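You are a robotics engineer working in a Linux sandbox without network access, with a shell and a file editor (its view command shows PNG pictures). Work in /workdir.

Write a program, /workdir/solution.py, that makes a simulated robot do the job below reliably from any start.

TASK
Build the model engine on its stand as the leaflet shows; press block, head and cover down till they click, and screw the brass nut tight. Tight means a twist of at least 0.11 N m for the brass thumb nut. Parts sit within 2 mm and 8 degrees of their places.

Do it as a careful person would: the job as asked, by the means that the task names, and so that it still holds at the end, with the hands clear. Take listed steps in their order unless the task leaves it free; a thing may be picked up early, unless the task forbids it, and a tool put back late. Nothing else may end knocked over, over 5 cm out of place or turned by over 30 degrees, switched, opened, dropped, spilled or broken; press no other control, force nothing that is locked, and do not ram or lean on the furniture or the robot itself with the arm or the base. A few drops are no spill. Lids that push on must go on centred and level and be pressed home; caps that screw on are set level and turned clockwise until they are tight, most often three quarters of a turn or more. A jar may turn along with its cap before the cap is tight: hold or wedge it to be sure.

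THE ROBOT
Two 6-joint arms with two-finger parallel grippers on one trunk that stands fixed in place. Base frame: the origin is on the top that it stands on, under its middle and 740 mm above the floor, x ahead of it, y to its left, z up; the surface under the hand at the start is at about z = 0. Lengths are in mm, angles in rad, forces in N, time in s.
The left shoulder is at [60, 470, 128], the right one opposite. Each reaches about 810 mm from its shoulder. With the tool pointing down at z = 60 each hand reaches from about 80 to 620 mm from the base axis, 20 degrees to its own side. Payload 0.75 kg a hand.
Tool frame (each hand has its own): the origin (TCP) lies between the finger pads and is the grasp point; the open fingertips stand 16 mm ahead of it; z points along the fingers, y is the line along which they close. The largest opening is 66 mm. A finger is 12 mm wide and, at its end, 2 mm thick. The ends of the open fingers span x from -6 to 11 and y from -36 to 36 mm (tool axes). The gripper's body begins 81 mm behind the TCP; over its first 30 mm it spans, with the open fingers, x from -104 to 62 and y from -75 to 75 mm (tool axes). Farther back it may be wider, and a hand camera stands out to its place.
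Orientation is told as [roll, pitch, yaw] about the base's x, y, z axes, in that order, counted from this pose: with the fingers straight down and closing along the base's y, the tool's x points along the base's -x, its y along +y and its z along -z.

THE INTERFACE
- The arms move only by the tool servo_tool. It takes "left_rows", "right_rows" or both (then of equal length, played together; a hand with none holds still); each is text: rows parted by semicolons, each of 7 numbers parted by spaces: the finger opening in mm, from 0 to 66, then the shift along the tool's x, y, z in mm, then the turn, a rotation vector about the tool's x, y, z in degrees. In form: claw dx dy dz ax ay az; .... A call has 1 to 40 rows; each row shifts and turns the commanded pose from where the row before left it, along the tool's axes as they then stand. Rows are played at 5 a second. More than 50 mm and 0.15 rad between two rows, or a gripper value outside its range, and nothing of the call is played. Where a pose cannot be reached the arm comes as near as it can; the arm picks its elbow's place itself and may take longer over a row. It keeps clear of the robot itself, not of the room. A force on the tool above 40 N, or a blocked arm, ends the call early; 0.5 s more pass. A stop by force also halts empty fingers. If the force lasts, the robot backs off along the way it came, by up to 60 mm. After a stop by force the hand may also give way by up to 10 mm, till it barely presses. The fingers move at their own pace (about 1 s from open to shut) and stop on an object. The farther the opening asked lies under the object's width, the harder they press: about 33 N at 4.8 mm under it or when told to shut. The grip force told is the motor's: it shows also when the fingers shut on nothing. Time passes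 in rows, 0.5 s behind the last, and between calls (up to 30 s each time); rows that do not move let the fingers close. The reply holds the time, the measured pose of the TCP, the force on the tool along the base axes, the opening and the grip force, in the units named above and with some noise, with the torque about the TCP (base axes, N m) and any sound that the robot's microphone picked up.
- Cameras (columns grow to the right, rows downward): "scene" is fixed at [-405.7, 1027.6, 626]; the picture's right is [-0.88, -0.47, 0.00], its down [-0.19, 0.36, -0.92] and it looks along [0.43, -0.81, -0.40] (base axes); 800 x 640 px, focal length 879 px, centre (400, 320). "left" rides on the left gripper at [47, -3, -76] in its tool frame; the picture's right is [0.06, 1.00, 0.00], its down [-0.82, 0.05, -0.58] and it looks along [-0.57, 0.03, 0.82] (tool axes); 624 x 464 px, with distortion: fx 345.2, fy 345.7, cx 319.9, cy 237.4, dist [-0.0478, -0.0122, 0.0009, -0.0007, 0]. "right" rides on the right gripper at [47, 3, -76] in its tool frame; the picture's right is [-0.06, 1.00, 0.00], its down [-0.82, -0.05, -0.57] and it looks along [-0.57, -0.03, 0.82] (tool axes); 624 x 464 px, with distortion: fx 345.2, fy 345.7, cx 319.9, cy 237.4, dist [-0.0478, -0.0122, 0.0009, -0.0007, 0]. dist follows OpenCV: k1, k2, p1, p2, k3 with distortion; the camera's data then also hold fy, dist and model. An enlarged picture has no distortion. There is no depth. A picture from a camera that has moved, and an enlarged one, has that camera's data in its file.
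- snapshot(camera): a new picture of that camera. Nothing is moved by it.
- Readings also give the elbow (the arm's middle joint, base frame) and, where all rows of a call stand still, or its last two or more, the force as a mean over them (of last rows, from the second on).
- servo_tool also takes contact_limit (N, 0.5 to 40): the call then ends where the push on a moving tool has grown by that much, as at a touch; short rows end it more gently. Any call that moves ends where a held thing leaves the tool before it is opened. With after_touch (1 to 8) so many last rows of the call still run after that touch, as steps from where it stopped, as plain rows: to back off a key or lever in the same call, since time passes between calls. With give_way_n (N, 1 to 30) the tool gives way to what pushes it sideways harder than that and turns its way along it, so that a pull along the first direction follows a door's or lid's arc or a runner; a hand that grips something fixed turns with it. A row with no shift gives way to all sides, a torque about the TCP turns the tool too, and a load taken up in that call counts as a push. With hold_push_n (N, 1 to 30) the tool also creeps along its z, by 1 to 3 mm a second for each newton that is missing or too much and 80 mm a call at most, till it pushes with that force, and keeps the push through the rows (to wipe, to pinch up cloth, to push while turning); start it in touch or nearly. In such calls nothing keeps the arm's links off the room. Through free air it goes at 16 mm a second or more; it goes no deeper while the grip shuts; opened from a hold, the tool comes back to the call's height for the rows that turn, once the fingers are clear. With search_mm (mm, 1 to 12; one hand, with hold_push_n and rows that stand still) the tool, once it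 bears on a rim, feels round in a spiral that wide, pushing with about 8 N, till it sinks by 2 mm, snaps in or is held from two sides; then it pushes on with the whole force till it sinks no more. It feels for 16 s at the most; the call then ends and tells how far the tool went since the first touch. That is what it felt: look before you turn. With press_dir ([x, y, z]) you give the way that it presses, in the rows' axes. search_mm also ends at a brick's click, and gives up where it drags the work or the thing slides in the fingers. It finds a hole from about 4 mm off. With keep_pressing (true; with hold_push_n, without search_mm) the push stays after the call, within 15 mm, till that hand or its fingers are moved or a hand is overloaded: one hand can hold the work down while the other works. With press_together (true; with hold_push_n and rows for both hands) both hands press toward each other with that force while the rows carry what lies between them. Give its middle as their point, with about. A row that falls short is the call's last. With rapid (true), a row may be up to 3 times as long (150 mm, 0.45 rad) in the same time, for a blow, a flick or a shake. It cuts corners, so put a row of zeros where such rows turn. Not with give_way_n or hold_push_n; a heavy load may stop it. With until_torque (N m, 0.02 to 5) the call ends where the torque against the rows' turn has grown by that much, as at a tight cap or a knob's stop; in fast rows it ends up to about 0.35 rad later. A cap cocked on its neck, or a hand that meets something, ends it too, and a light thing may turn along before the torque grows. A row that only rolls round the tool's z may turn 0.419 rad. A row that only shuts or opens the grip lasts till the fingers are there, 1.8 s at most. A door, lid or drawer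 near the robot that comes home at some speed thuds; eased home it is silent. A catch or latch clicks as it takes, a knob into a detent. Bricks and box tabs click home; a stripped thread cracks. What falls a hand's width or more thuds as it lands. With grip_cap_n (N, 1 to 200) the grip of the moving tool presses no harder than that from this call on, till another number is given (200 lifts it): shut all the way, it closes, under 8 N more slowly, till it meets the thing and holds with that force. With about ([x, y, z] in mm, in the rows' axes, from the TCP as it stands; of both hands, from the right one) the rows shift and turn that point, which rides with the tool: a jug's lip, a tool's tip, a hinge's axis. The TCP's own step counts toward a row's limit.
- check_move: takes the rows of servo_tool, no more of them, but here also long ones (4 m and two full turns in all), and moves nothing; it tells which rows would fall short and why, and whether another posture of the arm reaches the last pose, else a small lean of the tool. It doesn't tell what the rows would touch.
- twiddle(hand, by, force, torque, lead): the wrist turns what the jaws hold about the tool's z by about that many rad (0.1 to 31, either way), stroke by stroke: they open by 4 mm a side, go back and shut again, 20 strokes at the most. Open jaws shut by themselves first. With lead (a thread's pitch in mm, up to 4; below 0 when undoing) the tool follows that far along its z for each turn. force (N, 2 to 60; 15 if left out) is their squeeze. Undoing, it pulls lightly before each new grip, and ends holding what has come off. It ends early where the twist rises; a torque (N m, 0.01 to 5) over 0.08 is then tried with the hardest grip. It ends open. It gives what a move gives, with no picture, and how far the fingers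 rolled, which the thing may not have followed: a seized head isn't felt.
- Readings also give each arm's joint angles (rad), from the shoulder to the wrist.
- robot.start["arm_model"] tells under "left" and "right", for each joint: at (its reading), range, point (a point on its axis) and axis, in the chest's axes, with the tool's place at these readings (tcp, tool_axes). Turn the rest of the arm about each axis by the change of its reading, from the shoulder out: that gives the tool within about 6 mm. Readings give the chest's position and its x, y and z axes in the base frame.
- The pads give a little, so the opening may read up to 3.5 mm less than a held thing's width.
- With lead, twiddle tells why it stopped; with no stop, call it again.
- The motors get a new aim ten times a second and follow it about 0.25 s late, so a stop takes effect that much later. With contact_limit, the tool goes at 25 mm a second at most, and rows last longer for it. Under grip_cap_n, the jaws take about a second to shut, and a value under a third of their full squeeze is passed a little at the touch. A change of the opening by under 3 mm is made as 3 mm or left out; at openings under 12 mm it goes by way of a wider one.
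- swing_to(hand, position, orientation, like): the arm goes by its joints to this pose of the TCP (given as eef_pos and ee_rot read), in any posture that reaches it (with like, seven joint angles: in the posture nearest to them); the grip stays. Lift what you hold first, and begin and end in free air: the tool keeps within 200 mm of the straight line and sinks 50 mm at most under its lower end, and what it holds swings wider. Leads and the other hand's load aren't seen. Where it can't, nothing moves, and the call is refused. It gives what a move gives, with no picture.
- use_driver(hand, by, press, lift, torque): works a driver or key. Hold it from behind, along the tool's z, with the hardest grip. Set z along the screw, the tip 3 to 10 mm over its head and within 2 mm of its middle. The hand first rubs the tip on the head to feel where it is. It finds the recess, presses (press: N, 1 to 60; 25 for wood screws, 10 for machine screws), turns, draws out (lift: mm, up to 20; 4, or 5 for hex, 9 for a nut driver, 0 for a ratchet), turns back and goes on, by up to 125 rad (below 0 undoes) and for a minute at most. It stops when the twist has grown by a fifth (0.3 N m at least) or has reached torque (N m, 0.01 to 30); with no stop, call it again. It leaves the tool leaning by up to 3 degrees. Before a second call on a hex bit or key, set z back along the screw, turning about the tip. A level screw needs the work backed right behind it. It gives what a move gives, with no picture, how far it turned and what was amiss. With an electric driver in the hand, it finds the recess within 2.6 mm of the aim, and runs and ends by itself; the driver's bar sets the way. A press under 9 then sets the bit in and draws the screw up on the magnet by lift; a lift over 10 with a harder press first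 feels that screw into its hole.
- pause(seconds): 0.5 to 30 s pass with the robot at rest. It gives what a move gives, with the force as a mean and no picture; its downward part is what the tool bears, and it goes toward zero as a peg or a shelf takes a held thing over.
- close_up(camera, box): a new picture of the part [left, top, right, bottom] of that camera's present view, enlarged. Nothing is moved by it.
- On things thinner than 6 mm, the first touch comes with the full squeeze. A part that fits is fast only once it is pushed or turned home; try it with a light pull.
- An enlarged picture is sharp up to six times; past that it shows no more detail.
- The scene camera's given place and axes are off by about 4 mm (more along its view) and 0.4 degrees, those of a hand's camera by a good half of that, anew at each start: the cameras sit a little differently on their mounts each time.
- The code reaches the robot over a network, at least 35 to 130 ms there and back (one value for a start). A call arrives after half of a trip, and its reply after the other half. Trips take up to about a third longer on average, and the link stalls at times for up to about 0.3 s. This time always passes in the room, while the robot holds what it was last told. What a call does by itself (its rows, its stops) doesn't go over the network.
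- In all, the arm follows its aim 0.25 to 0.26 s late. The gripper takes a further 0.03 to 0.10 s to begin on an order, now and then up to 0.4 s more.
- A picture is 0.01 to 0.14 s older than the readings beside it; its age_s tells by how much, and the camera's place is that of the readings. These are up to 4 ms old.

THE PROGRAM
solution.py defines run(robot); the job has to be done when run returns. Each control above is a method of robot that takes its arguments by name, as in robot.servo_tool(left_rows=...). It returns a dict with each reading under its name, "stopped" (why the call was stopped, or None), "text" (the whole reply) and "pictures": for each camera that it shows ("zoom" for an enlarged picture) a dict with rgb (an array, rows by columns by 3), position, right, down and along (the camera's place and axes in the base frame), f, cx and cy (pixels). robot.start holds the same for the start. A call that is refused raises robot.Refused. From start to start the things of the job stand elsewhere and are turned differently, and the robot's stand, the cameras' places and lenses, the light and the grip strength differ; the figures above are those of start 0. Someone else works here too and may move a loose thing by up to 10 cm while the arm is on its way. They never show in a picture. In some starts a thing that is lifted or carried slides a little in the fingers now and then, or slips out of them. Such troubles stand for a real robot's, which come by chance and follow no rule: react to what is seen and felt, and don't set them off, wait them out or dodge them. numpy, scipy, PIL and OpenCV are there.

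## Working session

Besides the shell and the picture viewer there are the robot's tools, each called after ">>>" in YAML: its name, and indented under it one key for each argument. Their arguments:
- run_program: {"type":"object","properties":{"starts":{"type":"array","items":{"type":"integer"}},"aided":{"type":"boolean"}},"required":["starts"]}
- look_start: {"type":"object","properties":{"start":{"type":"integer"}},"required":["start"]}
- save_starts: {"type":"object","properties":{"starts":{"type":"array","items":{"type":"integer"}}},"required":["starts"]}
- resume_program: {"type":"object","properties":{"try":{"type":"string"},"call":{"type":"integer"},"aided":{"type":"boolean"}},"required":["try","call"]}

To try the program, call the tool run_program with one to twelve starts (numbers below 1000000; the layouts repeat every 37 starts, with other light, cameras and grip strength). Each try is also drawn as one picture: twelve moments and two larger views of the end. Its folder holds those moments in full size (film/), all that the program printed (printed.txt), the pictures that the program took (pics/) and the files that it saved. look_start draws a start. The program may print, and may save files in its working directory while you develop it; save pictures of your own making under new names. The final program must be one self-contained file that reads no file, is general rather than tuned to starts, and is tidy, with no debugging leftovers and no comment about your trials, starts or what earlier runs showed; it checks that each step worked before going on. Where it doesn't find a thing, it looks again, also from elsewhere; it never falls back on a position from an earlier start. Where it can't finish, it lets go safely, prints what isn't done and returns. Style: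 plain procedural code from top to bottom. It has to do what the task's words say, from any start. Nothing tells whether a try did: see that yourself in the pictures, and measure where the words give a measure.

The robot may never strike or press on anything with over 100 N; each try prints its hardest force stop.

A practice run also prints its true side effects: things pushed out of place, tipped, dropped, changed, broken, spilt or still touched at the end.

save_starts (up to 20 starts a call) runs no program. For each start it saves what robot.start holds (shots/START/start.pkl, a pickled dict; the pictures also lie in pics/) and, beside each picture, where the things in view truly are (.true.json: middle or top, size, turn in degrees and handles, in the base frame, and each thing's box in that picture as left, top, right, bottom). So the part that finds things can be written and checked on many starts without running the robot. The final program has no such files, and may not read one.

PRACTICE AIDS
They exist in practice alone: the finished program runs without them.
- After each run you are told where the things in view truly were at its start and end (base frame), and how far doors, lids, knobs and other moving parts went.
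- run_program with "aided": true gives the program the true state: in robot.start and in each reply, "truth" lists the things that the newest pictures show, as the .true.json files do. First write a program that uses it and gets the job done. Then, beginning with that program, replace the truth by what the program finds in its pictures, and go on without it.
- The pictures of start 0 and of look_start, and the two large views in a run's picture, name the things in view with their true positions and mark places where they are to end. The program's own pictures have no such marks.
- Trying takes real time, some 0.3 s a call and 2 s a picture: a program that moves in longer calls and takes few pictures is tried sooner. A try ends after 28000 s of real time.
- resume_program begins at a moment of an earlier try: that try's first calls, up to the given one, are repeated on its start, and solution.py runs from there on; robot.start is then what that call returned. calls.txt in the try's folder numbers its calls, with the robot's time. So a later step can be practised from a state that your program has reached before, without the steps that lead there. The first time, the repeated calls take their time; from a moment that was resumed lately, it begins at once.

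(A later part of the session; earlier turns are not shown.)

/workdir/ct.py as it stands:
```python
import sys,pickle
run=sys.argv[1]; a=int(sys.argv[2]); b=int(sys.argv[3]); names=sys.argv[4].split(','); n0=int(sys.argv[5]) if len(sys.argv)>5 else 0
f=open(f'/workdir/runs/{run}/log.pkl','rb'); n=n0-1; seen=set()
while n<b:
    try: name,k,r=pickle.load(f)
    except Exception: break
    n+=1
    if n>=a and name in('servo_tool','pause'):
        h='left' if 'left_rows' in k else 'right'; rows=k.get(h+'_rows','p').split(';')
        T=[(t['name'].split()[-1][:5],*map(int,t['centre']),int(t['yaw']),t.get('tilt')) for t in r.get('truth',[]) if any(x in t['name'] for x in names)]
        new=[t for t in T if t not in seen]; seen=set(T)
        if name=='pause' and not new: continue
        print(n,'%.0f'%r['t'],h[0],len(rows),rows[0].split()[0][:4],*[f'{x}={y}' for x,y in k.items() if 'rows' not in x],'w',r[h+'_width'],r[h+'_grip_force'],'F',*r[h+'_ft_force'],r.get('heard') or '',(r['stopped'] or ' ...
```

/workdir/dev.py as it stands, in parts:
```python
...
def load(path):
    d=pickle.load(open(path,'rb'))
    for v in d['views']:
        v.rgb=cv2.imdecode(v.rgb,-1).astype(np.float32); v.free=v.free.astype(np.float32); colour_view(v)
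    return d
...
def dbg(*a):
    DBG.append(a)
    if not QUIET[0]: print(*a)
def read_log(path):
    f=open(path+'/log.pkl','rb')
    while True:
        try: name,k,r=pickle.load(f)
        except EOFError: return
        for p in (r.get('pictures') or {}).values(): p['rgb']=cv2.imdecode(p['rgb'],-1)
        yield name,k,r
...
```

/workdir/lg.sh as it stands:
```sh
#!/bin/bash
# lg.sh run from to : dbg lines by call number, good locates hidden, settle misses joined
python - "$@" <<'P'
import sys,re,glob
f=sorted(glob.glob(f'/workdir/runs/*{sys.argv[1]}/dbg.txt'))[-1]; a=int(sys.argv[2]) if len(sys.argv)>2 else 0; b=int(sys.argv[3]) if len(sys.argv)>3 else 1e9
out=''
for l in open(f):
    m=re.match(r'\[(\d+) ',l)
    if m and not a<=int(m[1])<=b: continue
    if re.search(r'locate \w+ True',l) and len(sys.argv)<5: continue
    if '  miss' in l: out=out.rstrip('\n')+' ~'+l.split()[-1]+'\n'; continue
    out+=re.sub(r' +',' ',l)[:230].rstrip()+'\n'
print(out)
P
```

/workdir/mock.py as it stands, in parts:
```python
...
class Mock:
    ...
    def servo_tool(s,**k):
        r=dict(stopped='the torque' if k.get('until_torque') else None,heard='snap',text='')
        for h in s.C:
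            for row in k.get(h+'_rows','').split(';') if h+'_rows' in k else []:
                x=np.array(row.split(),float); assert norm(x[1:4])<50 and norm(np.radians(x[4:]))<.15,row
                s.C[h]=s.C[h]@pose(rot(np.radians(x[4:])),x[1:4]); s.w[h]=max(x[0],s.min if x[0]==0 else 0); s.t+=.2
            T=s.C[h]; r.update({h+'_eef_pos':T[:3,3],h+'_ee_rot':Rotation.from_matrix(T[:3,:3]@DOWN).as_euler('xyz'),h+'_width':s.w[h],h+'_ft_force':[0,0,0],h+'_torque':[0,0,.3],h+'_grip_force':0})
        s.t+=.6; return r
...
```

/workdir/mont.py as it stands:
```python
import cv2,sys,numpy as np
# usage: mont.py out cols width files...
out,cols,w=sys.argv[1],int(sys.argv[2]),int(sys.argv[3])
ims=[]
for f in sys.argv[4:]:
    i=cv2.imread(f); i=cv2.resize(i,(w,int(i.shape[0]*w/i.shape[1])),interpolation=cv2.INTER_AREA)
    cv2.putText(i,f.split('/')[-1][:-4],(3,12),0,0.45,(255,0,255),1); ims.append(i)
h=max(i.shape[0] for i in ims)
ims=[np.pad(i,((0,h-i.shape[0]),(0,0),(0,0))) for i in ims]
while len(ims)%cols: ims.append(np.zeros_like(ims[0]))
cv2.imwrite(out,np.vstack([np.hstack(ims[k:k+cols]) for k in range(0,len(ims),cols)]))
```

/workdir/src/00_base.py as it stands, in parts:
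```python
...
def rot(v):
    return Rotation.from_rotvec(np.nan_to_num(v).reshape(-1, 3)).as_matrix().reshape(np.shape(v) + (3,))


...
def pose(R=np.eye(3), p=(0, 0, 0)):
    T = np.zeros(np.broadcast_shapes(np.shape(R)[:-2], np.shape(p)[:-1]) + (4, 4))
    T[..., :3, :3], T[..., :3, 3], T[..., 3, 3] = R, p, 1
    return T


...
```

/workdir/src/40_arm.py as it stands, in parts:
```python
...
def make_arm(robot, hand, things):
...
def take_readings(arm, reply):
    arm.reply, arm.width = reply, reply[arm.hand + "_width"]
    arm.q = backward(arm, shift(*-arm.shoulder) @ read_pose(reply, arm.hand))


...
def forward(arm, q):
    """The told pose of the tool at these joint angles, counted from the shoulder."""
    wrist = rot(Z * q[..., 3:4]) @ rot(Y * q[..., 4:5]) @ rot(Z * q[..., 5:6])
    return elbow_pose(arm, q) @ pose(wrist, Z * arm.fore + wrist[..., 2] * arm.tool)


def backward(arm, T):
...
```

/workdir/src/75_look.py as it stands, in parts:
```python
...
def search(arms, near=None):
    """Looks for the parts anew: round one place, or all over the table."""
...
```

```bash
cd /workdir && ./lg.sh 053_start20 286 345 all | grep -v "^$" | cut -c1-150; python ct.py 053_start20 296 330 block,piston | cut -c1-200 | head -50
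```

```text
[286 408] width 22.0 19.3
[287 410] put 1.440321219737986
[290 419] locate left True 0.82 621 False [ 0.78 1.2 0.25 -0.55 -3.32 -2.61] 2.5 1
[292 419] locate right True 0.71 635 False [-0.51 0.13 0.56 0.29 3.4 -0.82] 1.4 1
[293 419] refit piston 2 0.68 89 [ 0.49 -0.38 -0.48 0.28 4.02 -0.23] ~6.90 ~6.35 ~2.53
[297 424] locate left True 0.82 563 False [-0.9 -0.38 -0.54 0.02 3.72 1.39] 5.1 1
[299 424] locate right True 0.71 616 False [ 0.26 -0.19 -0.62 -2.65 -1.44 0.77] 5.1 1
[300 424] refit piston 2 0.64 71 [-0.08 0.04 -0.08 -2.02 -1.28 0.03] ~2.73 ~1.32 ~0.74 ~0.95 ~1.05 ~1.03 ~1.92 ~1.46 ~1.01 ~0.48
[310 436] down 3.0 [ 2.87 -0.39 7.02 -1.34 -22.72 -1.45] 4.2
[311 438] down -2.0 [ 3.01 0.36 5.71 3.07 -20.12 -1.96] 8.9
[313 439] locate left True 0.82 566 False [-0.02 -0.16 0.01 -0.73 1.22 -1.69] 2.5 1
[315 439] locate right False 0.72 622 False [ 0.17 -0.21 -1.37 -5.35 -1.14 -0.01] 9.5 6
[316 439] refit piston 1 0.86 34 [ -0.16 0.71 1.19 208.34 -85.05 1.96] ~5.83 ~3.68 ~1.90 ~2.40 ~1.61 ~1.63 ~1.62 ~1.51 ~1.13 ~1.03
[327 454] down 3.0 [-0.14 0.64 7.27 2.33 1.2 -0.65] 8.4
[328 456] down -2.0 [ 0.1 1.66 6.98 8.78 -10.38 -3.74] 14.9
[330 457] locate left True 0.79 444 False [ 0.6 0.52 0.31 -2.88 -0.8 0.59] 2.6 1
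[332 457] locate right False 0.72 618 False [ 0.07 0.27 -2.2 -8.43 -1. 0.53] 11.5 6
[333 457] refit piston 1 0.88 36 [ 0.01 -0.04 0.59 12.07 -10.61 0.66] ~1.48 ~0.83 ~0.81 ~0.50
[337 462] down 3.0 [-0.59 -0.04 8.35 4. -8.78 -1.76] 2.6
[338 464] down -2.0 [ 0.23 0.7 8.12 9. -14.37 -4.94] 14.4
[340 466] locate left True 0.79 427 False [-0.13 0.52 -0.05 -1.32 -0.23 0.37] 2.3 1
[342 466] locate right False 0.70 591 False [-0.01 0.54 -2.42 -9.15 -0.87 0.96] 10.9 6
[343 466] refit piston 1 0.89 37 [ 0.03 -0.04 0.16 -3.18 -1.05 0.53] ~1.30 ~1.31 ~1.24
296 424 l 6 0.00 w 22.0 19.8 F -0.7 -1.6 3.9   ('pisto', 248, 20, 110, -177, 0) ('pisto', 248, 47, 110, -167, 0) ('pisto', 138, 207, 11, -3, 90) ('pisto', 248, -8, 143, 147, 0) ('block', 248, 6, 106, 
301 427 l 3 0.00 w 22.0 19.4 F 0.9 -3.1 3.6   ('pisto', 248, -9, 137, 148, 1)
302 428 l 2 0.00 w 22.0 19.9 F 0.7 -3.1 4.7   ('pisto', 248, -9, 136, 148, 1)
303 429 l 2 0.00 w 22.0 19.3 F 0.9 -5.2 3.0   ('pisto', 248, -8, 134, 147, 0)
304 430 l 2 0.00 w 22.0 19.3 F -1.4 4.2 0.2   ('pisto', 247, -8, 133, 147, 0)
305 431 l 2 0.00 w 22.0 19.3 F -1.2 6.6 -2.3  
306 432 l 2 0.00 w 22.0 18.8 F -1.9 8.5 -3.3   ('pisto', 248, -7, 133, 148, 0)
307 432 l 2 0.00 w 22.0 19.5 F -2.0 8.8 -3.0   ('pisto', 248, -7, 134, 147, 0)
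308 434 l 2 0.00 w 22.0 19.2 F -0.7 4.8 -0.9   ('pisto', 249, -8, 135, 148, 0)
309 434 l 2 0.00 w 22.0 18.9 F -0.8 5.1 -1.7   ('pisto', 248, -8, 134, 147, 0)
310 436 l 4 0.00 w 22.0 19.6 F 0.4 -4.8 4.2   ('pisto', 247, -12, 134, 147, 1)
311 438 l 7 0.00 w 22.0 19.3 F -1.0 -4.1 8.9   ('pisto', 248, -12, 133, 147, 1)
312 439 l 5 0.00 w 22.0 19.5 F 0.4 -1.6 -6.5   ('pisto', 248, -9, 140, 147, 0)
317 444 l 12 0.00 w 22.0 19.4 F -2.3 13.2 -4.3   ('pisto', 245, -9, 141, 145, 13)
318 445 l 4 0.00 w 22.0 19.6 F -2.4 13.2 -3.3   ('pisto', 245, -8, 137, 147, 12)
319 446 l 2 0.00 w 22.0 19.4 F 3.7 -5.0 5.9   ('pisto', 245, -9, 136, 147, 12)
320 447 l 2 0.00 w 22.0 18.9 F -0.7 8.6 -1.9   ('pisto', 248, 48, 110, -167, 0) ('pisto', 245, -7, 135, 147, 12)
321 448 l 2 0.00 w 22.0 19.4 F 0.9 4.3 -1.6   ('pisto', 247, 20, 110, -177, 0)
322 449 l 2 0.00 w 22.0 19.4 F 2.3 -0.8 1.3  
323 450 l 2 0.00 w 22.0 19.3 F 3.4 -1.4 1.5  
324 451 l 2 0.00 w 22.0 19.1 F 4.8 -8.0 4.9   ('pisto', 245, -7, 134, 147, 12)
325 452 l 2 0.00 w 22.0 19.6 F 1.5 8.5 -3.9  
326 453 l 2 0.00 w 22.0 19.5 F 0.8 6.7 -2.6  
327 454 l 4 0.00 w 22.0 19.4 F 3.7 -4.0 8.4  
328 456 l 7 0.00 w 22.0 19.5 F 4.0 -4.7 14.9   ('pisto', 247, 48, 110, -167, 0) ('pisto', 245, -8, 134, 146, 13)
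329 457 l 3 0.00 w 22.0 19.6 F -0.8 12.3 -5.2   ('pisto', 244, -7, 137, 147, 9) ('block', 247, 6, 106, -90, 0)
```

```bash
cd /workdir && python mont.py v/a.png 4 450 runs/053_start20/s0300* runs/053_start20/s0316* runs/053_start20/s0333* runs/053_start5/s0772* runs/053_start5/s0793*
```

```text
(no output)
```

View /workdir/v/a.png

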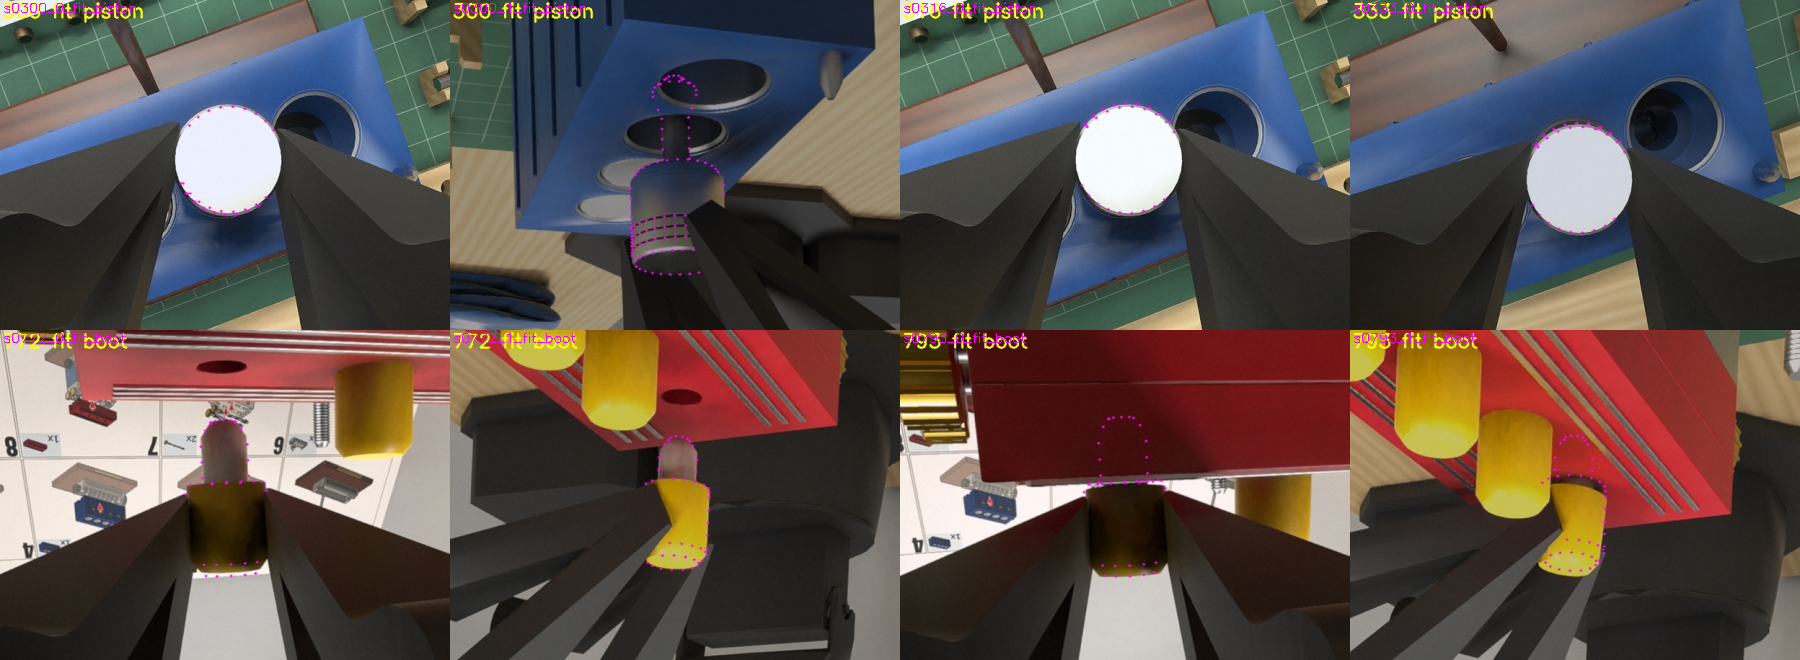

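```bash
cd /workdir && cat > an8.py <<'EOF'
import re,glob,collections,sys,numpy as np
R=collections.defaultdict(list)
for pat in sys.argv[1:]:
  for f in sorted(glob.glob(f'runs/{pat}_*/dbg.txt')):
    kind=None; misses=[]; cur=None
    for l in open(f):
        m=re.search(r'=== STEP (\w+)',l)
        if m: kind=m[1]
        if 'refit' in l: misses=[]; cur=None
        m=re.search(r'  miss (\S+)',l)
        if m: misses.append(float(m[1])); cur=None
        m=re.search(r'\[(\d+) \d+\] down (\S+) \[(.*?)\] (\S+)',l)
        if m:
            v=np.array(m[3].split(),float); h=float(m[2])
            if cur is None:
                cur=dict(f=f.split('/')[1],n=int(m[1]),kind=kind,h0=h,first=v,its=len(misses),last=misses[-1] if misses else 0,ok=True); R[kind if h!=1 else 'rest'].append(cur)
            cur['end']=v
            if v[2]>h+5.8: cur['ok']=False
for k,L in R.items():
    lat=np.array([np.hypot(*c['first'][:2]) for c in L]); ok=np.array([c['ok'] for c in L]); its=np.array([c['its'] for c in L])
    print(k,len(L),'fail',(~ok).sum(),'lat p50 %.2f p90 %.2f max %.2f'%(*np.percentile(lat,[50,90]),lat.max()),'its %.1f'%its.mean(),'endz',np.percentile([c['end'][2] for c in L if c['ok']],[10,50,90]).round(1))
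    for c in L:
        if not c['ok']: print('    ',c['f'],c['n'],c['its'],c['last'],c['first'][:3])
EOF
python an8.py 046 053; python - <<'EOF'
exec(open('/workdir/dev.py').read())
import itertools
for i,(n,k,r) in enumerate(read_log('053_start20')):
    if i in (289,290,292,294,296,299,303,309,315,327,332,342,359): print(i,n,r['t'],r['right_joint angles'],r['right_eef_pos'],r['right_ee_rot'])
    if i>360: break
EOF
```

```text
crank 19 fail 0 lat p50 0.75 p90 1.56 max 1.80 its 5.1 endz [-0.3 -0.   1.1]
block 29 fail 10 lat p50 1.02 p90 1.79 max 1.90 its 6.3 endz [0.8 1.5 2. ]
     046_start1 116 6 0.48 [ 0.87  0.   10.86]
     046_start12 111 3 0.39 [ 1.69  0.78 10.42]
     046_start3 157 10 1.09 [ 1.56 -0.12 10.02]
     046_start8 120 10 0.73 [ 1.67  0.8  11.42]
     046_start9 168 10 1.09 [ 1.73  0.06 10.24]
     053_start0 151 6 0.29 [1.69 0.11 9.46]
     053_start16 126 8 0.28 [ 1.41  0.39 11.39]
     053_start18 116 8 0.52 [1.67 0.59 9.88]
     053_start20 113 8 0.37 [ 1.61  1.01 10.79]
     053_start20 123 4 0.23 [ 0.59 -0.37 10.97]
piston 103 fail 27 lat p50 0.65 p90 1.81 max 2.90 its 5.7 endz [-2.9 -0.5  2.9]
     046_start1 206 9 0.69 [1.07 0.49 5.27]
     046_start1 312 3 0.18 [ 1.18 -0.02  5.76]
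     046_start1 323 5 0.41 [1.89 0.64 6.26]
     046_start1 394 6 0.48 [1.34 1.18 4.92]
     046_start12 382 8 0.49 [ 2.34 -0.5   5.5 ]
     046_start12 395 7 0.7 [2.05 0.93 8.36]
     046_start15 234 4 0.36 [0.3  0.1  6.73]
     046_start15 246 6 0.3 [2.6  0.35 6.65]
     046_start15 257 5 0.24 [-0.26 -0.17  4.88]
     046_start15 469 5 0.52 [-0.1   0.89  4.6 ]
     053_start0 433 9 0.28 [ 1.46 -1.07  5.71]
     053_start0 443 4 0.35 [1.05 1.01 6.27]
     053_start11 231 7 0.61 [ 1.95 -0.59  5.12]
     053_start11 343 10 0.36 [ 1.87 -0.64  6.4 ]
     053_start11 575 7 0.31 [ 0.7  -0.23  5.39]
     053_start14 327 7 0.61 [0.24 0.05 3.92]
     053_start14 338 5 0.53 [0.88 1.74 6.08]
     053_start16 247 6 0.65 [0.53 0.49 4.31]
     053_start18 285 7 0.47 [ 1.21 -0.04  6.29]
     053_start19 373 8 0.63 [0.76 0.4  4.41]
     053_start20 310 10 0.48 [ 2.87 -0.39  7.02]
     053_start20 327 10 1.03 [-0.14  0.64  7.27]
     053_start20 337 4 0.5 [-0.59 -0.04  8.35]
     053_start20 354 10 1.27 [ 0.3  -1.22  8.42]
     053_start20 368 8 0.64 [1.3  1.34 7.84]
     053_start41 326 3 0.36 [ 0.83 -0.63  4.32]
     053_start41 657 5 0.45 [0.36 1.09 7.04]
head 22 fail 3 lat p50 0.57 p90 1.51 max 1.78 its 5.2 endz [0.6 1.2 2. ]
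     046_start17 446 5 0.31 [0.67 0.07 9.98]
     053_start41 727 5 0.17 [1.48 0.29 8.24]
     053_start7 421 9 0.75 [ 1.73  0.41 11.1 ]
cam 43 fail 5 lat p50 0.68 p90 1.09 max 1.46 its 5.1 endz [-0.2  0.2  1.4]
     046_start1 536 8 0.56 [-0.77  0.2  10.64]
     046_start1 551 8 0.71 [-1.28  0.16  8.38]
     046_start2 645 7 0.66 [-1.46  0.07 13.05]
     046_start2 655 3 0.21 [-1.04  0.09 11.  ]
     046_start2 669 7 0.6 [-1.19 -0.68  7.91]
rest 56 fail 0 lat p50 0.77 p90 1.64 max 2.28 its 5.7 endz [-2.3 -0.2  1. ]
cover 26 fail 6 lat p50 0.37 p90 1.00 max 1.45 its 4.9 endz [0.7 1.6 2.6]
     046_start9 605 3 0.28 [-5.600e-01 -1.000e-02  1.289e+01]
     046_start9 618 7 0.64 [-0.2  -0.18 13.63]
     046_start9 631 7 0.58 [-0.25  0.61 15.27]
     046_start9 640 3 0.38 [-0.16  0.11 14.15]
     046_start9 652 6 0.62 [-0.04 -0.08 13.04]
     053_start5 544 6 0.58 [-0.16  0.34 15.21]
boot 122 fail 49 lat p50 0.72 p90 1.41 max 1.98 its 5.5 endz [-0.3 -0.   1. ]
     046_start12 677 10 1.57 [ 0.57  0.72 12.1 ]
     046_start17 781 10 0.91 [ 0.03  0.93 11.58]
     046_start17 878 8 0.57 [0.3  0.68 8.84]
     046_start17 889 4 0.56 [-1.01  0.3  11.36]
     046_start2 1321 3 0.37 [-0.22 -0.19  9.91]
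     046_start2 1333 6 0.56 [-0.61 -0.35 11.8 ]
     046_start2 1346 7 0.58 [1.000e-02 1.300e-01 1.128e+01]
     046_start2 1355 3 0.52 [ 0.66 -0.32 11.33]
     046_start2 1365 4 0.23 [ 0.63 -0.97  9.97]
     046_start2 1470 7 0.71 [-1.42  0.3  10.08]
     046_start2 1482 6 0.5 [-1.   -0.15  9.88]
     046_start2 1492 4 0.46 [ 0.21  0.5  10.67]
     046_start2 1502 4 0.53 [-0.88 -0.2  10.97]
     046_start2 1517 9 0.38 [-0.54 -0.72 10.62]
     046_start2 1575 4 0.35 [-0.35  0.81 10.38]
     046_start2 1584 3 0.52 [-1.05 -0.14 10.56]
     046_start2 1599 9 0.44 [ 0.13 -0.12 10.64]
     046_start2 1609 4 0.33 [-0.59 -0.23 10.61]
     046_start2 1623 8 0.32 [-0.19  1.63 10.91]
     046_start2 1687 7 0.7 [-1.15 -1.05 10.66]
     046_start2 1698 4 0.39 [-0.65 -1.64 10.33]
     046_start2 1709 5 0.56 [-0.27 -0.93  9.64]
     046_start2 1721 6 0.66 [-0.2  -0.38 11.73]
     046_start2 1734 7 0.63 [-0.62  0.27 11.64]
     046_start2 1791 7 0.54 [-1.08 -0.28 11.45]
     046_start2 1802 5 0.44 [-1.   -0.68 10.21]
     046_start2 1813 5 0.46 [-0.86 -0.71 11.3 ]
     046_start2 1826 7 0.69 [-0.93 -0.38 12.38]
     046_start2 1839 7 0.44 [ 0.23  0.59 11.5 ]
     046_start2 1901 3 0.5 [-0.46 -1.45 10.21]
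     046_start2 1912 5 0.44 [-1.34 -0.99 12.6 ]
     046_start2 1924 6 0.46 [-0.72 -0.93 10.81]
     046_start2 1933 3 0.37 [-1.32  0.6  10.75]
     046_start2 1944 5 0.59 [-1.29 -0.42 11.23]
     046_start2 2004 7 0.18 [-1.66 -0.29 11.94]
     046_start2 2016 6 0.56 [-0.79 -0.58  9.03]
     046_start2 2030 7 0.63 [-1.69 -1.04 11.96]
     046_start2 2040 4 0.48 [-0.62  0.17 11.59]
     046_start2 2051 5 0.52 [-1.29 -1.16 11.16]
     046_start3 685 5 0.23 [-0.45  0.1   9.71]
     046_start3 698 6 0.66 [ 0.38 -0.07 11.64]
     046_start3 858 4 0.37 [-0.83  0.27  9.13]
     046_start8 787 7 0.39 [-0.94  0.46  9.65]
     046_start9 858 9 0.75 [-1.17  0.71  9.29]
     046_start9 876 10 1.1 [-1.920e+00 -1.000e-02  1.004e+01]
     053_start19 703 10 0.79 [-1.4   0.19 13.29]
     053_start20 761 7 0.21 [-0.7   0.22  8.84]
     053_start5 774 2 0.48 [0.03 0.6  8.23]
     053_start7 729 6 0.54 [-0.31  0.05 11.1 ]
cleaner 22 fail 6 lat p50 0.54 p90 0.79 max 1.31 its 5.8 endz [-1.5 -0.9  1.6]
     046_start1 956 3 0.43 [-0.37  0.27 23.54]
     046_start13 799 4 0.23 [ 0.18  0.39 25.07]
     046_start9 1076 7 0.71 [ 0.05  0.85 26.03]
     046_start9 1092 9 0.43 [-0.13  0.74 26.1 ]
     053_start18 910 6 0.28 [-1.    0.84 26.9 ]
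     053_start7 884 8 0.74 [ 0.48  0.26 22.13]Traceback (most recent call last):
  File "<stdin>", line 3, in <module>
  File "<string>", line 30, in read_log
FileNotFoundError: [Errno 2] No such file or directory: '053_start20/log.pkl'
```

```bash
cd /workdir; cat dev.py | head -50; cat jl.py | head -30
```

```text
import pickle,sys,json,time,re,glob,os
for f in sorted(glob.glob('/workdir/src/*.py')): exec(compile(open(f).read(),f,'exec'))
np.set_printoptions(precision=2,suppress=True,linewidth=200)
def draw(view,shown,others=(),k=1,label=None):
    im=np.clip(view.rgb,0,255).astype(np.uint8)[:,:,::-1].copy()
    if k!=1: im=cv2.resize(im,None,fx=k,fy=k,interpolation=cv2.INTER_CUBIC)
    if len(shown):
      m=marks_in(view,shown,others)
      for a,b,l in zip(project(view,m[:,:3]),project(view,m[:,:3]+m[:,3:6]),m[:,6]):
        d=unit(b-a)*1.5;a=(a+.5)*k-.5
        cv2.line(im,tuple(((a-d)*16).astype(int).tolist()),tuple(((a+d)*16).astype(int).tolist()),[(255,0,255),(255,255,0),(0,0,255)][int(l)],1,cv2.LINE_AA,4)
    if label: cv2.putText(im,label,(3,14),0,.5,(0,0,0),3);cv2.putText(im,label,(3,14),0,.5,(255,255,255),1)
    return im
def sheet(ims,cols=3,out='/workdir/v/a.png',w=None):
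    if w: ims=[cv2.resize(i,(w,int(i.shape[0]*w/i.shape[1])),interpolation=cv2.INTER_AREA) for i in ims]
    H=max(i.shape[0] for i in ims);W=max(i.shape[1] for i in ims)
    ims=[np.pad(i,((0,H-i.shape[0]),(0,W-i.shape[1]),(0,0))) for i in ims]
    while len(ims)%cols: ims.append(ims[0]*0)
    cv2.imwrite(out,np.vstack([np.hstack(ims[k:k+cols]) for k in range(0,len(ims),cols)]))
def load(path):
    d=pickle.load(open(path,'rb'))
    for v in d['views']:
        v.rgb=cv2.imdecode(v.rgb,-1).astype(np.float32); v.free=v.free.astype(np.float32); colour_view(v)
    return d
MR=np.repeat([1,1000],3); QUIET=[False]; DBG=[]
def dbg(*a):
    DBG.append(a)
    if not QUIET[0]: print(*a)
def read_log(path):
    f=open(path+'/log.pkl','rb')
    while True:
        try: name,k,r=pickle.load(f)
        except EOFError: return
        for p in (r.get('pictures') or {}).values(): p['rgb']=cv2.imdecode(p['rgb'],-1)
        yield name,k,r
def fixed_things(): return [Record(kind='room',T=np.eye(4),landmark=False),Record(kind='robot',T=ROUGH_BASE,landmark=False),Record(kind='leaflet',T=shift(0,175,TABLE),landmark=False),
      Record(kind='mat',T=np.eye(4),landmark=True),Record(kind='plinth',T=SUMP,landmark=True,seat=FLAT),Record(kind='sump',T=SUMP,landmark=True,seat=FLAT)]
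def replay(path):
    log=read_log(path); rb=Record(start=next(log)[2]); rb.snapshot=lambda camera:rb.pic
    things=fixed_things(); A={h:make_arm(rb,h,things) for h in('left','right')}; views=[]; truth={}
    for name,k,r in log:
        for t in r.get('truth',[]):
            if not any(n==t['name'] and norm(np.subtract(c,t['centre']))<4 for n,c in truth): truth[(t['name'],tuple(t['centre']))]=t
        if name=='servo_tool':
            for a in A.values(): take_readings(a,r)
        if name=='snapshot':
            rb.pic=r; a=A[k['camera']]
            if not hasattr(a,'eye'): mount_camera(a); continue
            v=picture(a)
            if locate(a,v): views.append(v)
import sys
exec(open('/workdir/dev.py').read())
run,hand,lo,hi=sys.argv[1],sys.argv[2],int(sys.argv[3]),int(sys.argv[4])
A,things=pickle.load(open(f'runs/{run}/state927.pkl','rb')); a=A[hand=='right']; C=forward(a,a.aim)
np.set_printoptions(precision=1)
for n,(name,k,r) in enumerate(read_log('runs/'+run),927):
    if name!='servo_tool': continue
    take_readings(a,r); mv=0
    if hand+'_rows' in k:
        for row in k[hand+'_rows'].split(';'):
            x=np.array(row.split(),float); C=C@pose(rot(np.radians(x[4:])),x[1:4]); mv+=abs(x[1:]).sum()
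    if r['stopped']: C=forward(a,a.q)
    if lo<=n<=hi and hand+'_rows' in k:
        aim=backward(a,C); J=np.array([offset(forward(a,a.q),forward(a,a.q+1e-4*e))/1e-4 for e in np.eye(6)])
        tau=-J@np.r_[r[hand+'_ft_force'],np.array(r[hand+'_torque'])*1000]
        qj=np.array(r[hand+'_joint angles'])[JOINTS]
        print(n,'M' if mv else '.',k[hand+'_rows'][:2],'aim',aim[[1,2,4]]*1e3,'q',qj[[1,2,4]]*1e3,'qp',a.q[[1,2,4]]*1e3,'q+tau/K-aim',(qj+tau/STIFFNESS-aim)[[1,2,4]]*1e3,'z %.1f'%point(tool_pose(a),PAD)[2])
```

```bash
cd /workdir && cat > jx.py <<'EOF'
exec(open('/workdir/dev.py').read())
def raw(path):
    f=open(path+'/log.pkl','rb')
    while True:
        try: yield pickle.load(f)
        except EOFError: return
OUT={}
for run in sorted(glob.glob('runs/053_*'))+sorted(glob.glob('runs/046_*')):
    if not os.path.exists(run+'/log.pkl'): continue
    log=raw(run); rb=Record(start=next(log)[2]); A={h:make_arm(rb,h,[]) for h in('left','right')}
    C={h:forward(a,a.q) for h,a in A.items()}; rows={h:[] for h in A}
    for n,(name,k,r) in enumerate(log,1):
        if name not in('servo_tool','swing_to'): continue
        for h,a in A.items():
            take_readings(a,r); cnt=0
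            if h+'_rows' in k:
                for row in k[h+'_rows'].split(';'):
                    x=np.array(row.split(),float); C[h]=C[h]@pose(rot(np.radians(x[4:])),x[1:4]); cnt+=1
            if r['stopped'] or name=='swing_to' and k['hand']==h: C[h]=forward(a,a.q)
            rows[h].append([n,r['t'],cnt,*backward(a,C[h]),*a.q,*r[h+'_ft_force'],a.width])
    OUT[run[5:]]={h:np.array(v) for h,v in rows.items()}
pickle.dump(OUT,open('v/joints.pkl','wb'))
R=OUT['053_start20']; np.set_printoptions(precision=1)
for r in R['right']:
    if 288<=r[0]<=330: print(int(r[0]),r[1],(r[9:15]-r[3:9])*1e3)
p=None
for r in R['left']:
    if 293<=r[0]<=312: print(int(r[0]),r[2],'daim',(r[3:9]-p[3:9])*1e3,'dq',(r[9:15]-p[9:15])*1e3,'lag',(r[3:9]-r[9:15])*1e3)
    p=r
EOF
python jx.py
```

```text
288 416.3 [-10.   -5.6   3.5  12.1   0.1  -9.9]
289 419.2 [ -3.1 -15.5   0.8  -5.2   1.9   1. ]
294 421.6 [ -4.  -13.1   0.3  -0.1   4.6  -1.8]
295 422.7 [ -3.8 -12.9   0.7  -0.3   4.5  -0.9]
296 424.5 [ -3.8 -11.7   0.3  -0.5   6.   -1.4]
301 426.7 [ -4.1 -10.8   0.5  -0.6   6.8  -1.9]
302 427.6 [ -3.9 -12.2   2.8   0.1   3.5  -1.5]
303 428.6 [ -3.7 -12.4   3.4   0.2   3.2  -1.7]
304 429.6 [ -4.6 -10.8   2.9   1.9   5.6  -3.3]
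305 430.6 [ -4.6 -10.7   3.1   2.    5.5  -3.6]
306 431.5 [ -3.9 -12.    5.    2.4   3.   -2.5]
307 432.5 [ -4.  -10.7   3.7   2.    5.   -2.5]
308 433.5 [ -4.  -10.6   4.    2.1   4.8  -2.8]
309 434.4 [ -4.  -10.6   4.    2.1   4.8  -2.8]
310 435.8 [ -4.  -10.2   4.1   1.9   4.9  -1.9]
311 437.8 [ -3.9 -10.4   4.6   2.    4.6  -2.2]
312 439.4 [ -4.1 -10.6   4.6   1.9   5.   -2.1]
317 443.5 [ -4.1 -10.3   4.9   2.    4.8  -1.9]
318 444.9 [ -4.1 -10.2   5.1   2.1   4.6  -2.2]
319 445.8 [ -4.1 -10.2   5.1   2.1   4.6  -2.2]
320 446.8 [ -4.1 -10.1   5.3   2.1   4.4  -2.5]
321 447.8 [-3.9 -9.3  4.2  1.7  5.5 -1.5]
322 448.7 [-3.9 -9.3  4.2  1.7  5.5 -1.5]
323 449.7 [-3.9 -9.2  4.5  1.8  5.3 -1.7]
324 450.6 [-3.9 -9.2  4.5  1.8  5.3 -1.7]
325 451.6 [-3.8 -9.7  5.   2.   4.5 -1.2]
326 452.6 [-3.7 -9.2  4.6  2.   4.4 -1.1]
327 454.0 [-3.7 -9.2  4.6  2.   4.4 -1.1]
328 456.0 [-3.7 -9.2  4.6  2.   4.4 -1.1]
329 457.2 [-3.7 -9.2  4.8  2.   4.2 -1.3]
294 4.0 daim [ -3.3 -31.9  10.4  -8.   -0.8   6.6] dq [ 0.3 -4.7 -3.3 -3.6 -0.2  3.5] lag [ -2.  -26.3   8.5  -7.7  -2.8   4. ]
295 3.0 daim [ -4.7  -0.  -12.8  -8.4  15.6   6.1] dq [-8.1 -2.5  2.3 -4.1 11.9  4.7] lag [  1.3 -23.8  -6.6 -12.    0.8   5.4]
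296 6.0 daim [ -0.   35.5  67.8  16.8 -75.6 -47.1] dq [  0.2  14.7  41.4   4.1 -58.2 -36.9] lag [  1.1  -3.   19.8   0.7 -16.6  -4.7]
301 3.0 daim [ -0.    0.   20.2  10.5 -24.3 -19.1] dq [ -0.3   0.9  20.8  12.  -27.1 -20.6] lag [  1.4  -3.9  19.2  -0.7 -13.8  -3.2]
302 2.0 daim [-0.  -0.   2.7  0.6 -0.9  0. ] dq [ 0.2 -0.   5.5  1.4 -4.9 -2.9] lag [ 1.2 -3.8 16.4 -1.5 -9.9 -0.3]
303 2.0 daim [-0.   0.   0.7 -0.   3.2  5. ] dq [-0.6 -0.2  7.6  4.4 -2.2 -1.5] lag [ 1.8 -3.7  9.6 -5.9 -4.5  6.2]
304 2.0 daim [ 0.   0.  -7.9 -2.6  1.6  2.1] dq [-0.1  0.4 -0.2 -5.1 -0.8  8.5] lag [ 1.9 -4.   1.9 -3.4 -2.  -0.2]
305 2.0 daim [ 0.   0.  -3.5 -0.   3.1 -6.9] dq [ 0.2 -0.1  0.1 -0.5 -0.3 -7.3] lag [ 1.7 -3.9 -1.7 -2.8  1.3  0.3]
306 2.0 daim [-0.   0.  -3.   2.5  2.5  6.6] dq [ 0.7  0.2 -0.9  0.6  6.5  2.4] lag [ 1.  -4.1 -3.9 -0.9 -2.7  4.4]
307 2.0 daim [ 0.   0.  -3.1  0.  -2.5  0.6] dq [-0.2  0.1 -2.5 -1.   1.3  3.1] lag [ 1.1 -4.2 -4.4  0.2 -6.4  1.9]
308 2.0 daim [-0.3 -0.  -1.8  0.1 -0.8 -6. ] dq [-0.5  0.   0.3  7.  -3.3 -8.5] lag [ 1.4 -4.2 -6.4 -6.8 -4.   4.3]
309 2.0 daim [ 0.   0.  -1.9 -5.3  3.2  8.2] dq [-0.4 -0.2 -0.4 -4.3 -0.4  6.4] lag [ 1.8 -4.  -7.9 -7.8 -0.3  6.2]
310 4.0 daim [  3.7   0.   21.9   7.5 -23.5 -17.1] dq [  0.3   0.6   2.   -0.  -19.4 -13. ] lag [ 5.2 -4.6 12.  -0.3 -4.4  2.1]
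311 7.0 daim [ 0.  13.2 -0.5  2.7  4.1 -4.4] dq [-0.1  3.   1.   6.  -1.6 -2.3] lag [ 5.3  5.6 10.5 -3.6  1.3 -0. ]
312 5.0 daim [  0.  -37.8 -35.5 -17.9  33.8  39.3] dq [  1.5  -7.3 -17.4 -15.1  32.7  33.2] lag [  3.8 -24.9  -7.5  -6.3   2.3   6.1]
```

```bash
cd /workdir && cat > jy.py <<'EOF'
import pickle,numpy as np
np.set_printoptions(precision=1,suppress=True,linewidth=200)
O=pickle.load(open('v/joints.pkl','rb')); ALL=[]
for run,R in O.items():
    for h,a in R.items():
        aim,q=a[:,3:9],a[:,9:15]; da=np.diff(aim,axis=0)*1e3; dq=np.diff(q,axis=0)*1e3; lag=(aim-q)[1:]*1e3
        small=(a[1:,2]>0)&(abs(da).max(1)<120)&(abs(lag).max(1)<45)
        F=[];B=[];S=[]
        for j in range(6):
            up=small&(da[:,j]>8)&(dq[:,j]>3); dn=small&(da[:,j]<-8)&(dq[:,j]<-3)
            if up.sum()<5 or dn.sum()<5: F.append(np.nan);B.append(np.nan);S.append(np.nan);continue
            u,d=np.median(lag[up,j]),np.median(lag[dn,j]); F.append((u-d)/2); B.append((u+d)/2); S.append(1.48*np.median(abs(np.r_[lag[up,j]-u,lag[dn,j]-d])))
        ALL.append([F,B,S])
        if run.startswith('053'): print(run[4:],h[0],'F',np.array(F),'B',np.array(B),'S',np.array(S))
print(np.nanmedian(ALL,0)); print(np.nanstd(ALL,0))
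EOF
python jy.py
```

```text
start0 l F [ 3.1 13.8  7.4  2.5  4.2  1.9] B [  1.3  -9.7   2.5 -11.3  -2.1   4.1] S [ 3.4  3.2  6.4 10.6  5.7  4.8]
start0 r F [ 5.6 15.5  7.9  nan  3.4  0.8] B [-1.3 -8.8 -2.1  nan  0.9 -3.9] S [2.4 4.  4.9 nan 3.9 4.9]
start11 l F [ 3.5 17.2  7.4 -0.5  2.9  2.9] B [-0.8 -8.   0.  -5.8 -2.1  2.1] S [2.4 2.3 4.4 8.9 5.  4.6]
start11 r F [ nan 14.   6.3  nan  4.1  5.2] B [ nan -6.6 -4.   nan  4.8  5.1] S [nan 3.8 7.4 nan 4.6 7.3]
start14 l F [ 3.1 14.7  6.9  2.5  2.9  3.8] B [ 1.5 -5.9  7.9 -5.4 -7.3  0.3] S [3.4 3.  5.7 5.1 5.  4.4]
start14 r F [ nan 19.8  3.   3.6  1.2  4.8] B [ nan -2.5  2.9  2.5 -5.5 -2.3] S [nan 3.8 4.  2.6 4.2 5.1]
start16 l F [ nan 18.7  6.3 -0.6  3.9  1.5] B [  nan -12.5   6.6   0.7  -4.5  -2.8] S [nan 4.4 6.5 4.5 7.1 4. ]
start16 r F [ nan 17.8  nan  nan  nan  4.4] B [  nan -13.9   nan   nan   nan   1.2] S [nan 1.9 nan nan nan 4.5]
start18 l F [ 3.  17.2  8.6  3.3  6.7  4.3] B [ 1.  -9.1  8.5 -1.6 -5.4 -0.3] S [4.  4.5 8.5 7.1 5.3 7. ]
start18 r F [ 2.9 13.8  8.1  nan  2.5  0.9] B [ 1.9 -0.2 -9.1  nan  3.2  0.1] S [1.5 3.3 6.1 nan 4.4 4.4]
start19 l F [ 2.6 16.2  8.1  1.5  5.9  5.2] B [  2.5 -12.   13.5  -0.4  -4.    2.2] S [3.6 4.  9.  4.9 5.6 6.7]
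start19 r F [ 3.3 13.2 10.2  1.9  3.1  1.2] B [-0.3 -7.5 -6.7  7.1  3.3 -5.9] S [2.  3.3 6.9 2.8 6.  5. ]
start20 l F [ nan 14.7 11.2  3.1  6.6  3.6] B [  nan -12.4  10.2   0.4  -5.2  -0.9] S [nan 4.2 8.1 6.1 5.9 5.1]
start20 r F [ nan 17.7  7.8  4.6  3.6  4. ] B [ nan -7.   0.2  1.1 -0.4 -1.9] S [nan 2.8 5.9 5.2 5.4 2. ]
start41 l F [ 3.4 14.7  3.9  2.5  3.9  9.2] B [ -0.6 -10.   12.2   3.   -9.7   2.6] S [1.5 5.1 8.8 4.2 5.3 8.3]
start41 r F [nan nan nan nan nan nan] B [nan nan nan nan nan nan] S [nan nan nan nan nan nan]
start5 l F [nan nan nan nan nan nan] B [nan nan nan nan nan nan] S [nan nan nan nan nan nan]
start5 r F [ 3.4 11.5 11.1  2.2  3.8 -0.9] B [ 0.9 -1.6 -7.1  9.6  3.6 -0.3] S [4.2 3.1 5.5 2.7 5.1 5.4]
start7 l F [ nan 17.   7.4  3.2  4.4  3. ] B [ nan -8.6  8.5 -6.8 -2.1  3.9] S [nan 6.3 9.5 2.9 6.  3.9]
start7 r F [ nan 16.6  4.6  4.2  0.9  3.4] B [  nan -10.    2.4   1.4   0.1   1.8] S [ nan  3.6  6.8 10.6  6.3  5.4]
[[ 3.1 15.3  7.4  2.5  3.6  2.9]
 [ 0.1 -7.7  1.4 -0.4 -1.8  0.7]
 [ 2.4  3.7  6.2  5.   5.3  4.8]]
[[1.  2.  2.1 2.6 1.5 2.3]
 [2.1 3.7 5.9 5.5 3.5 3.3]
 [1.  1.1 1.6 2.9 0.8 2.3]]
```

```bash
cd /workdir && cat > jz.py <<'EOF'
import pickle,numpy as np,itertools
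np.set_printoptions(precision=2,suppress=True,linewidth=200)
O=pickle.load(open('v/joints.pkl','rb'))
a=np.vstack([a[a[:,2]>0] for R in O.values() for a in R.values()])
aim,q=a[:,3:9]*1e3,a[:,9:15]*1e3; da=np.r_[np.zeros((1,6)),np.diff(aim,axis=0)]; dq=np.r_[np.zeros((1,6)),np.diff(q,axis=0)]
small=(abs(da).max(1)<70)&(abs(da).max(1)>0.3)&(abs(aim-q).max(1)<45)
print(small.sum())
P=np.array(list(itertools.product([0.5,1,1.5,2,2.5,3,4,5,6,7,8,10,12,14,16],[0.2,0.35,0.5,0.65,0.8,1],[0.7,0.85,1])))
F,g,rho=P.T[:,:,None]; b0=np.array([0,-8,1,0,-1,0.]); b=b0+0*F; E=[]
for n in range(1,len(a)):
    b=b0+rho*(b-b0)
    pred=np.clip(q[n-1],aim[n]-b-F,aim[n]-b+F)
    if small[n]: E.append(np.minimum(abs(pred-q[n]),10).astype(np.float32))
    b=b+g*np.clip(pred-q[n],-20,20)
E=np.array(E); L=np.sqrt((E**2).mean(0))
for j in range(6):
    k=L[:,j].argmin(); cur=[1.5,12,2.5,1,1,2.5][j]; kc=np.flatnonzero((P[:,0]==cur)&(P[:,1]==.5)&(P[:,2]==1))[0]
    print(j,P[k],L[k,j],'current',L[kc,j], 'byF',np.array([L[P[:,0]==f,j].min() for f in np.unique(P[:,0])]))
big=(abs(da[small])>8)
for j in range(6):
    L=np.sqrt((E[big[:,j],:,j]**2).mean(0)); k=L.argmin(); print(j,P[k],L[k],np.array([L[P[:,0]==f].min() for f in np.unique(P[:,0])]))
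EOF
python jz.py
```

```text
5352
0 [2.5  0.65 1.  ] 1.3764716 current 1.6191306 byF [1.93 1.67 1.5  1.41 1.38 1.39 1.46 1.58 1.7  1.8  1.87 1.95 2.   2.07 2.16]
1 [16.   1.   0.7] 3.2511823 current 3.4083788 byF [4.13 4.09 4.05 4.02 4.   3.98 3.93 3.87 3.8  3.72 3.6  3.41 3.31 3.26 3.25]
2 [8.   0.35 1.  ] 4.24836 current 5.076825 byF [5.45 5.32 5.18 5.05 4.93 4.83 4.65 4.5  4.39 4.31 4.25 4.26 4.39 4.55 4.66]
3 [2.  0.8 1. ] 2.845996 current 3.142465 byF [3.07 2.94 2.87 2.85 2.85 2.87 2.95 3.06 3.16 3.27 3.34 3.45 3.51 3.56 3.61]
4 [4.   0.35 1.  ] 4.0567017 current 4.5950427 byF [4.75 4.57 4.41 4.28 4.18 4.11 4.06 4.1  4.2  4.33 4.47 4.73 4.86 4.99 5.1 ]
5 [2.5 0.5 1. ] 3.513792 current 3.513792 byF [3.97 3.79 3.65 3.56 3.51 3.52 3.62 3.75 3.91 4.06 4.2  4.32 4.38 4.44 4.5 ]
0 [3.   0.65 1.  ] 2.175298 [3.63 3.19 2.78 2.46 2.26 2.18 2.42 3.03 3.7  4.37 4.86 5.17 5.43 5.88 6.48]
1 [16.   1.   0.7] 5.4712787 [7.32 7.29 7.26 7.24 7.21 7.2  7.16 7.1  6.98 6.71 6.43 6.03 5.64 5.48 5.47]
2 [10.    0.35  1.  ] 4.8496313 [6.7  6.57 6.42 6.26 6.11 5.96 5.68 5.44 5.24 5.08 4.94 4.85 4.98 5.28 5.49]
3 [3.  0.8 1. ] 4.6232977 [5.24 5.01 4.84 4.73 4.64 4.62 4.76 5.06 5.39 5.68 5.92 6.25 6.45 6.62 6.78]
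4 [5.   0.35 1.  ] 4.4194436 [5.46 5.24 5.04 4.86 4.71 4.59 4.44 4.42 4.51 4.67 4.86 5.27 5.53 5.75 5.95]
5 [3.   0.65 1.  ] 4.704003 [5.29 5.07 4.89 4.78 4.72 4.7  4.81 5.02 5.29 5.59 5.88 6.15 6.32 6.45 6.59]
```

```bash
cd /workdir && cat > x_boot.txt <<'EOF'
import numpy as np
def run(robot):
    rng=np.random.default_rng(SEED); f=open('dbg.txt','w')
    def go(claw,*rows,**k):
        rows=rows or [np.zeros(6)]*2
        return robot.servo_tool(right_rows='; '.join(' '.join('%.3f'%x for x in (claw,*r)) for r in rows),**k)
    def boot(r):
        b=[t for t in r.get('truth',[]) if 'boot' in t['name'] and t['centre'][1]<-22]
        return (b[0]['centre'],b[0].get('tilt')) if b else None
    def release(mode):
        if mode=='B':
            for cap in 12,7,4,2: go(0,grip_cap_n=cap)
        return go(18.1)
    for n,mode in enumerate(MODES):
        m=np.zeros(6); held=None
        if n:
            go(0,grip_cap_n=8 if mode=='C' else 20); go(0)
            m=np.r_[rng.normal(0,1,3),rng.normal(0,1.5),rng.choice([-1,1])*rng.uniform(2,5),rng.normal(0,1.5)]
            held=boot(go(0,m,m,about=[2.5,0,10]))
        r=release(mode); b=boot(r)
        print(n,mode,held,b,r.get('heard',''),file=f,flush=True)
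        if b is None or abs(b[0][2]-190)>6: break
        if n: go(18.1,-m,-m,about=[2.5,0,10])
EOF
(cat x_boot.txt; echo "SEED=1; MODES='B'*30+'C'*30+'A'*60") > solution.py; python - <<'EOF'
import pickle
f=open('/workdir/runs/053_start5/log.pkl','rb'); n,k,r=pickle.load(f); print(r['truth'][8])
EOF
```

```text
{'name': 'spark plug boot', 'centre': [184.0, -252.0, 17.0], 'size': [14.0, 14.0, 26.0], 'yaw': -86.0, 'tilt': 90, 'foot_top_z': [8.0, 26.0]}
```

>>> resume_program:
  try: "053_start5"
  call: 793
  aided: true

```text
start 5: the program ran to its end; ended at 1935 s after 716 calls; force stops 0; side effects: motor cover is still touched; picture: runs/054_start5/film.png
truly, at the start (base frame, mm): crankshaft middle [235.0, 223.0, 34.0], turned -90.0 degrees; piston middle [162.0, 290.0, 36.0], turned -90.0 degrees; piston middle [162.0, 242.0, 36.0], turned -90.0 degrees; piston middle [305.0, 324.0, 22.0], turned 52.0 degrees; piston middle [112.0, 303.0, 23.0], turned 114.0 degrees; camshaft middle [208.0, -208.0, 25.0], turned -90.0 degrees; camshaft middle [258.0, -208.0, 25.0], turned -90.0 degrees; spark plug boot middle [124.0, 174.0, 23.0], turned 134.0 degrees; spark plug boot middle [184.0, -252.0, 17.0], turned -86.0 degrees; spark plug boot middle [170.0, -313.0, 23.0], turned -43.0 degrees; air cleaner middle [371.0, -287.0, 17.0], turned 35.0 degrees; cylinder block middle [340.0, 223.0, 48.0], turned -90.0 degrees; cylinder head middle [361.0, 45.0, 39.0], turned -90.0 degrees; cam cover middle [364.0, -147.0, 24.0], turned -57.0 degrees; brass thumb nut middle [107.0, -234.0, 13.0], turned -89.0 degrees; engine leaflet middle [543.0, -11.0, 133.0], turned -91.0 degrees
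truly, at the end (base frame, mm): crankshaft middle [200.0, 5.0, 68.0], turned -91.0 degrees; piston middle [199.0, -36.0, 110.0], turned -52.0 degrees; camshaft middle [186.0, -3.0, 167.0], turned -91.0 degrees; camshaft middle [214.0, -3.0, 167.0], turned -91.0 degrees; spark plug boot middle [190.0, 13.0, 193.0], turned -9.0 degrees; spark plug boot middle [200.0, 47.0, 189.0], turned 179.0 degrees; spark plug boot middle [199.0, -36.0, 189.0], turned -108.0 degrees; spark plug boot middle [71.0, 78.0, 7.0], turned 66.0 degrees; air cleaner middle [371.0, -286.0, 17.0], turned 35.0 degrees; cylinder block middle [200.0, 6.0, 106.0], turned -91.0 degrees; cylinder head middle [223.0, 5.0, 163.0], turned -91.0 degrees; cam cover middle [200.0, 6.0, 172.0], turned -91.0 degrees; brass thumb nut middle [107.0, -234.0, 13.0], turned -89.0 degrees; engine stand middle [215.0, 5.0, 76.0], turned -91.0 degrees; engine project board middle [270.0, 6.0, 20.0], turned -90.0 degrees; engine leaflet middle [543.0, -11.0, 133.0], turned -91.0 degrees
```

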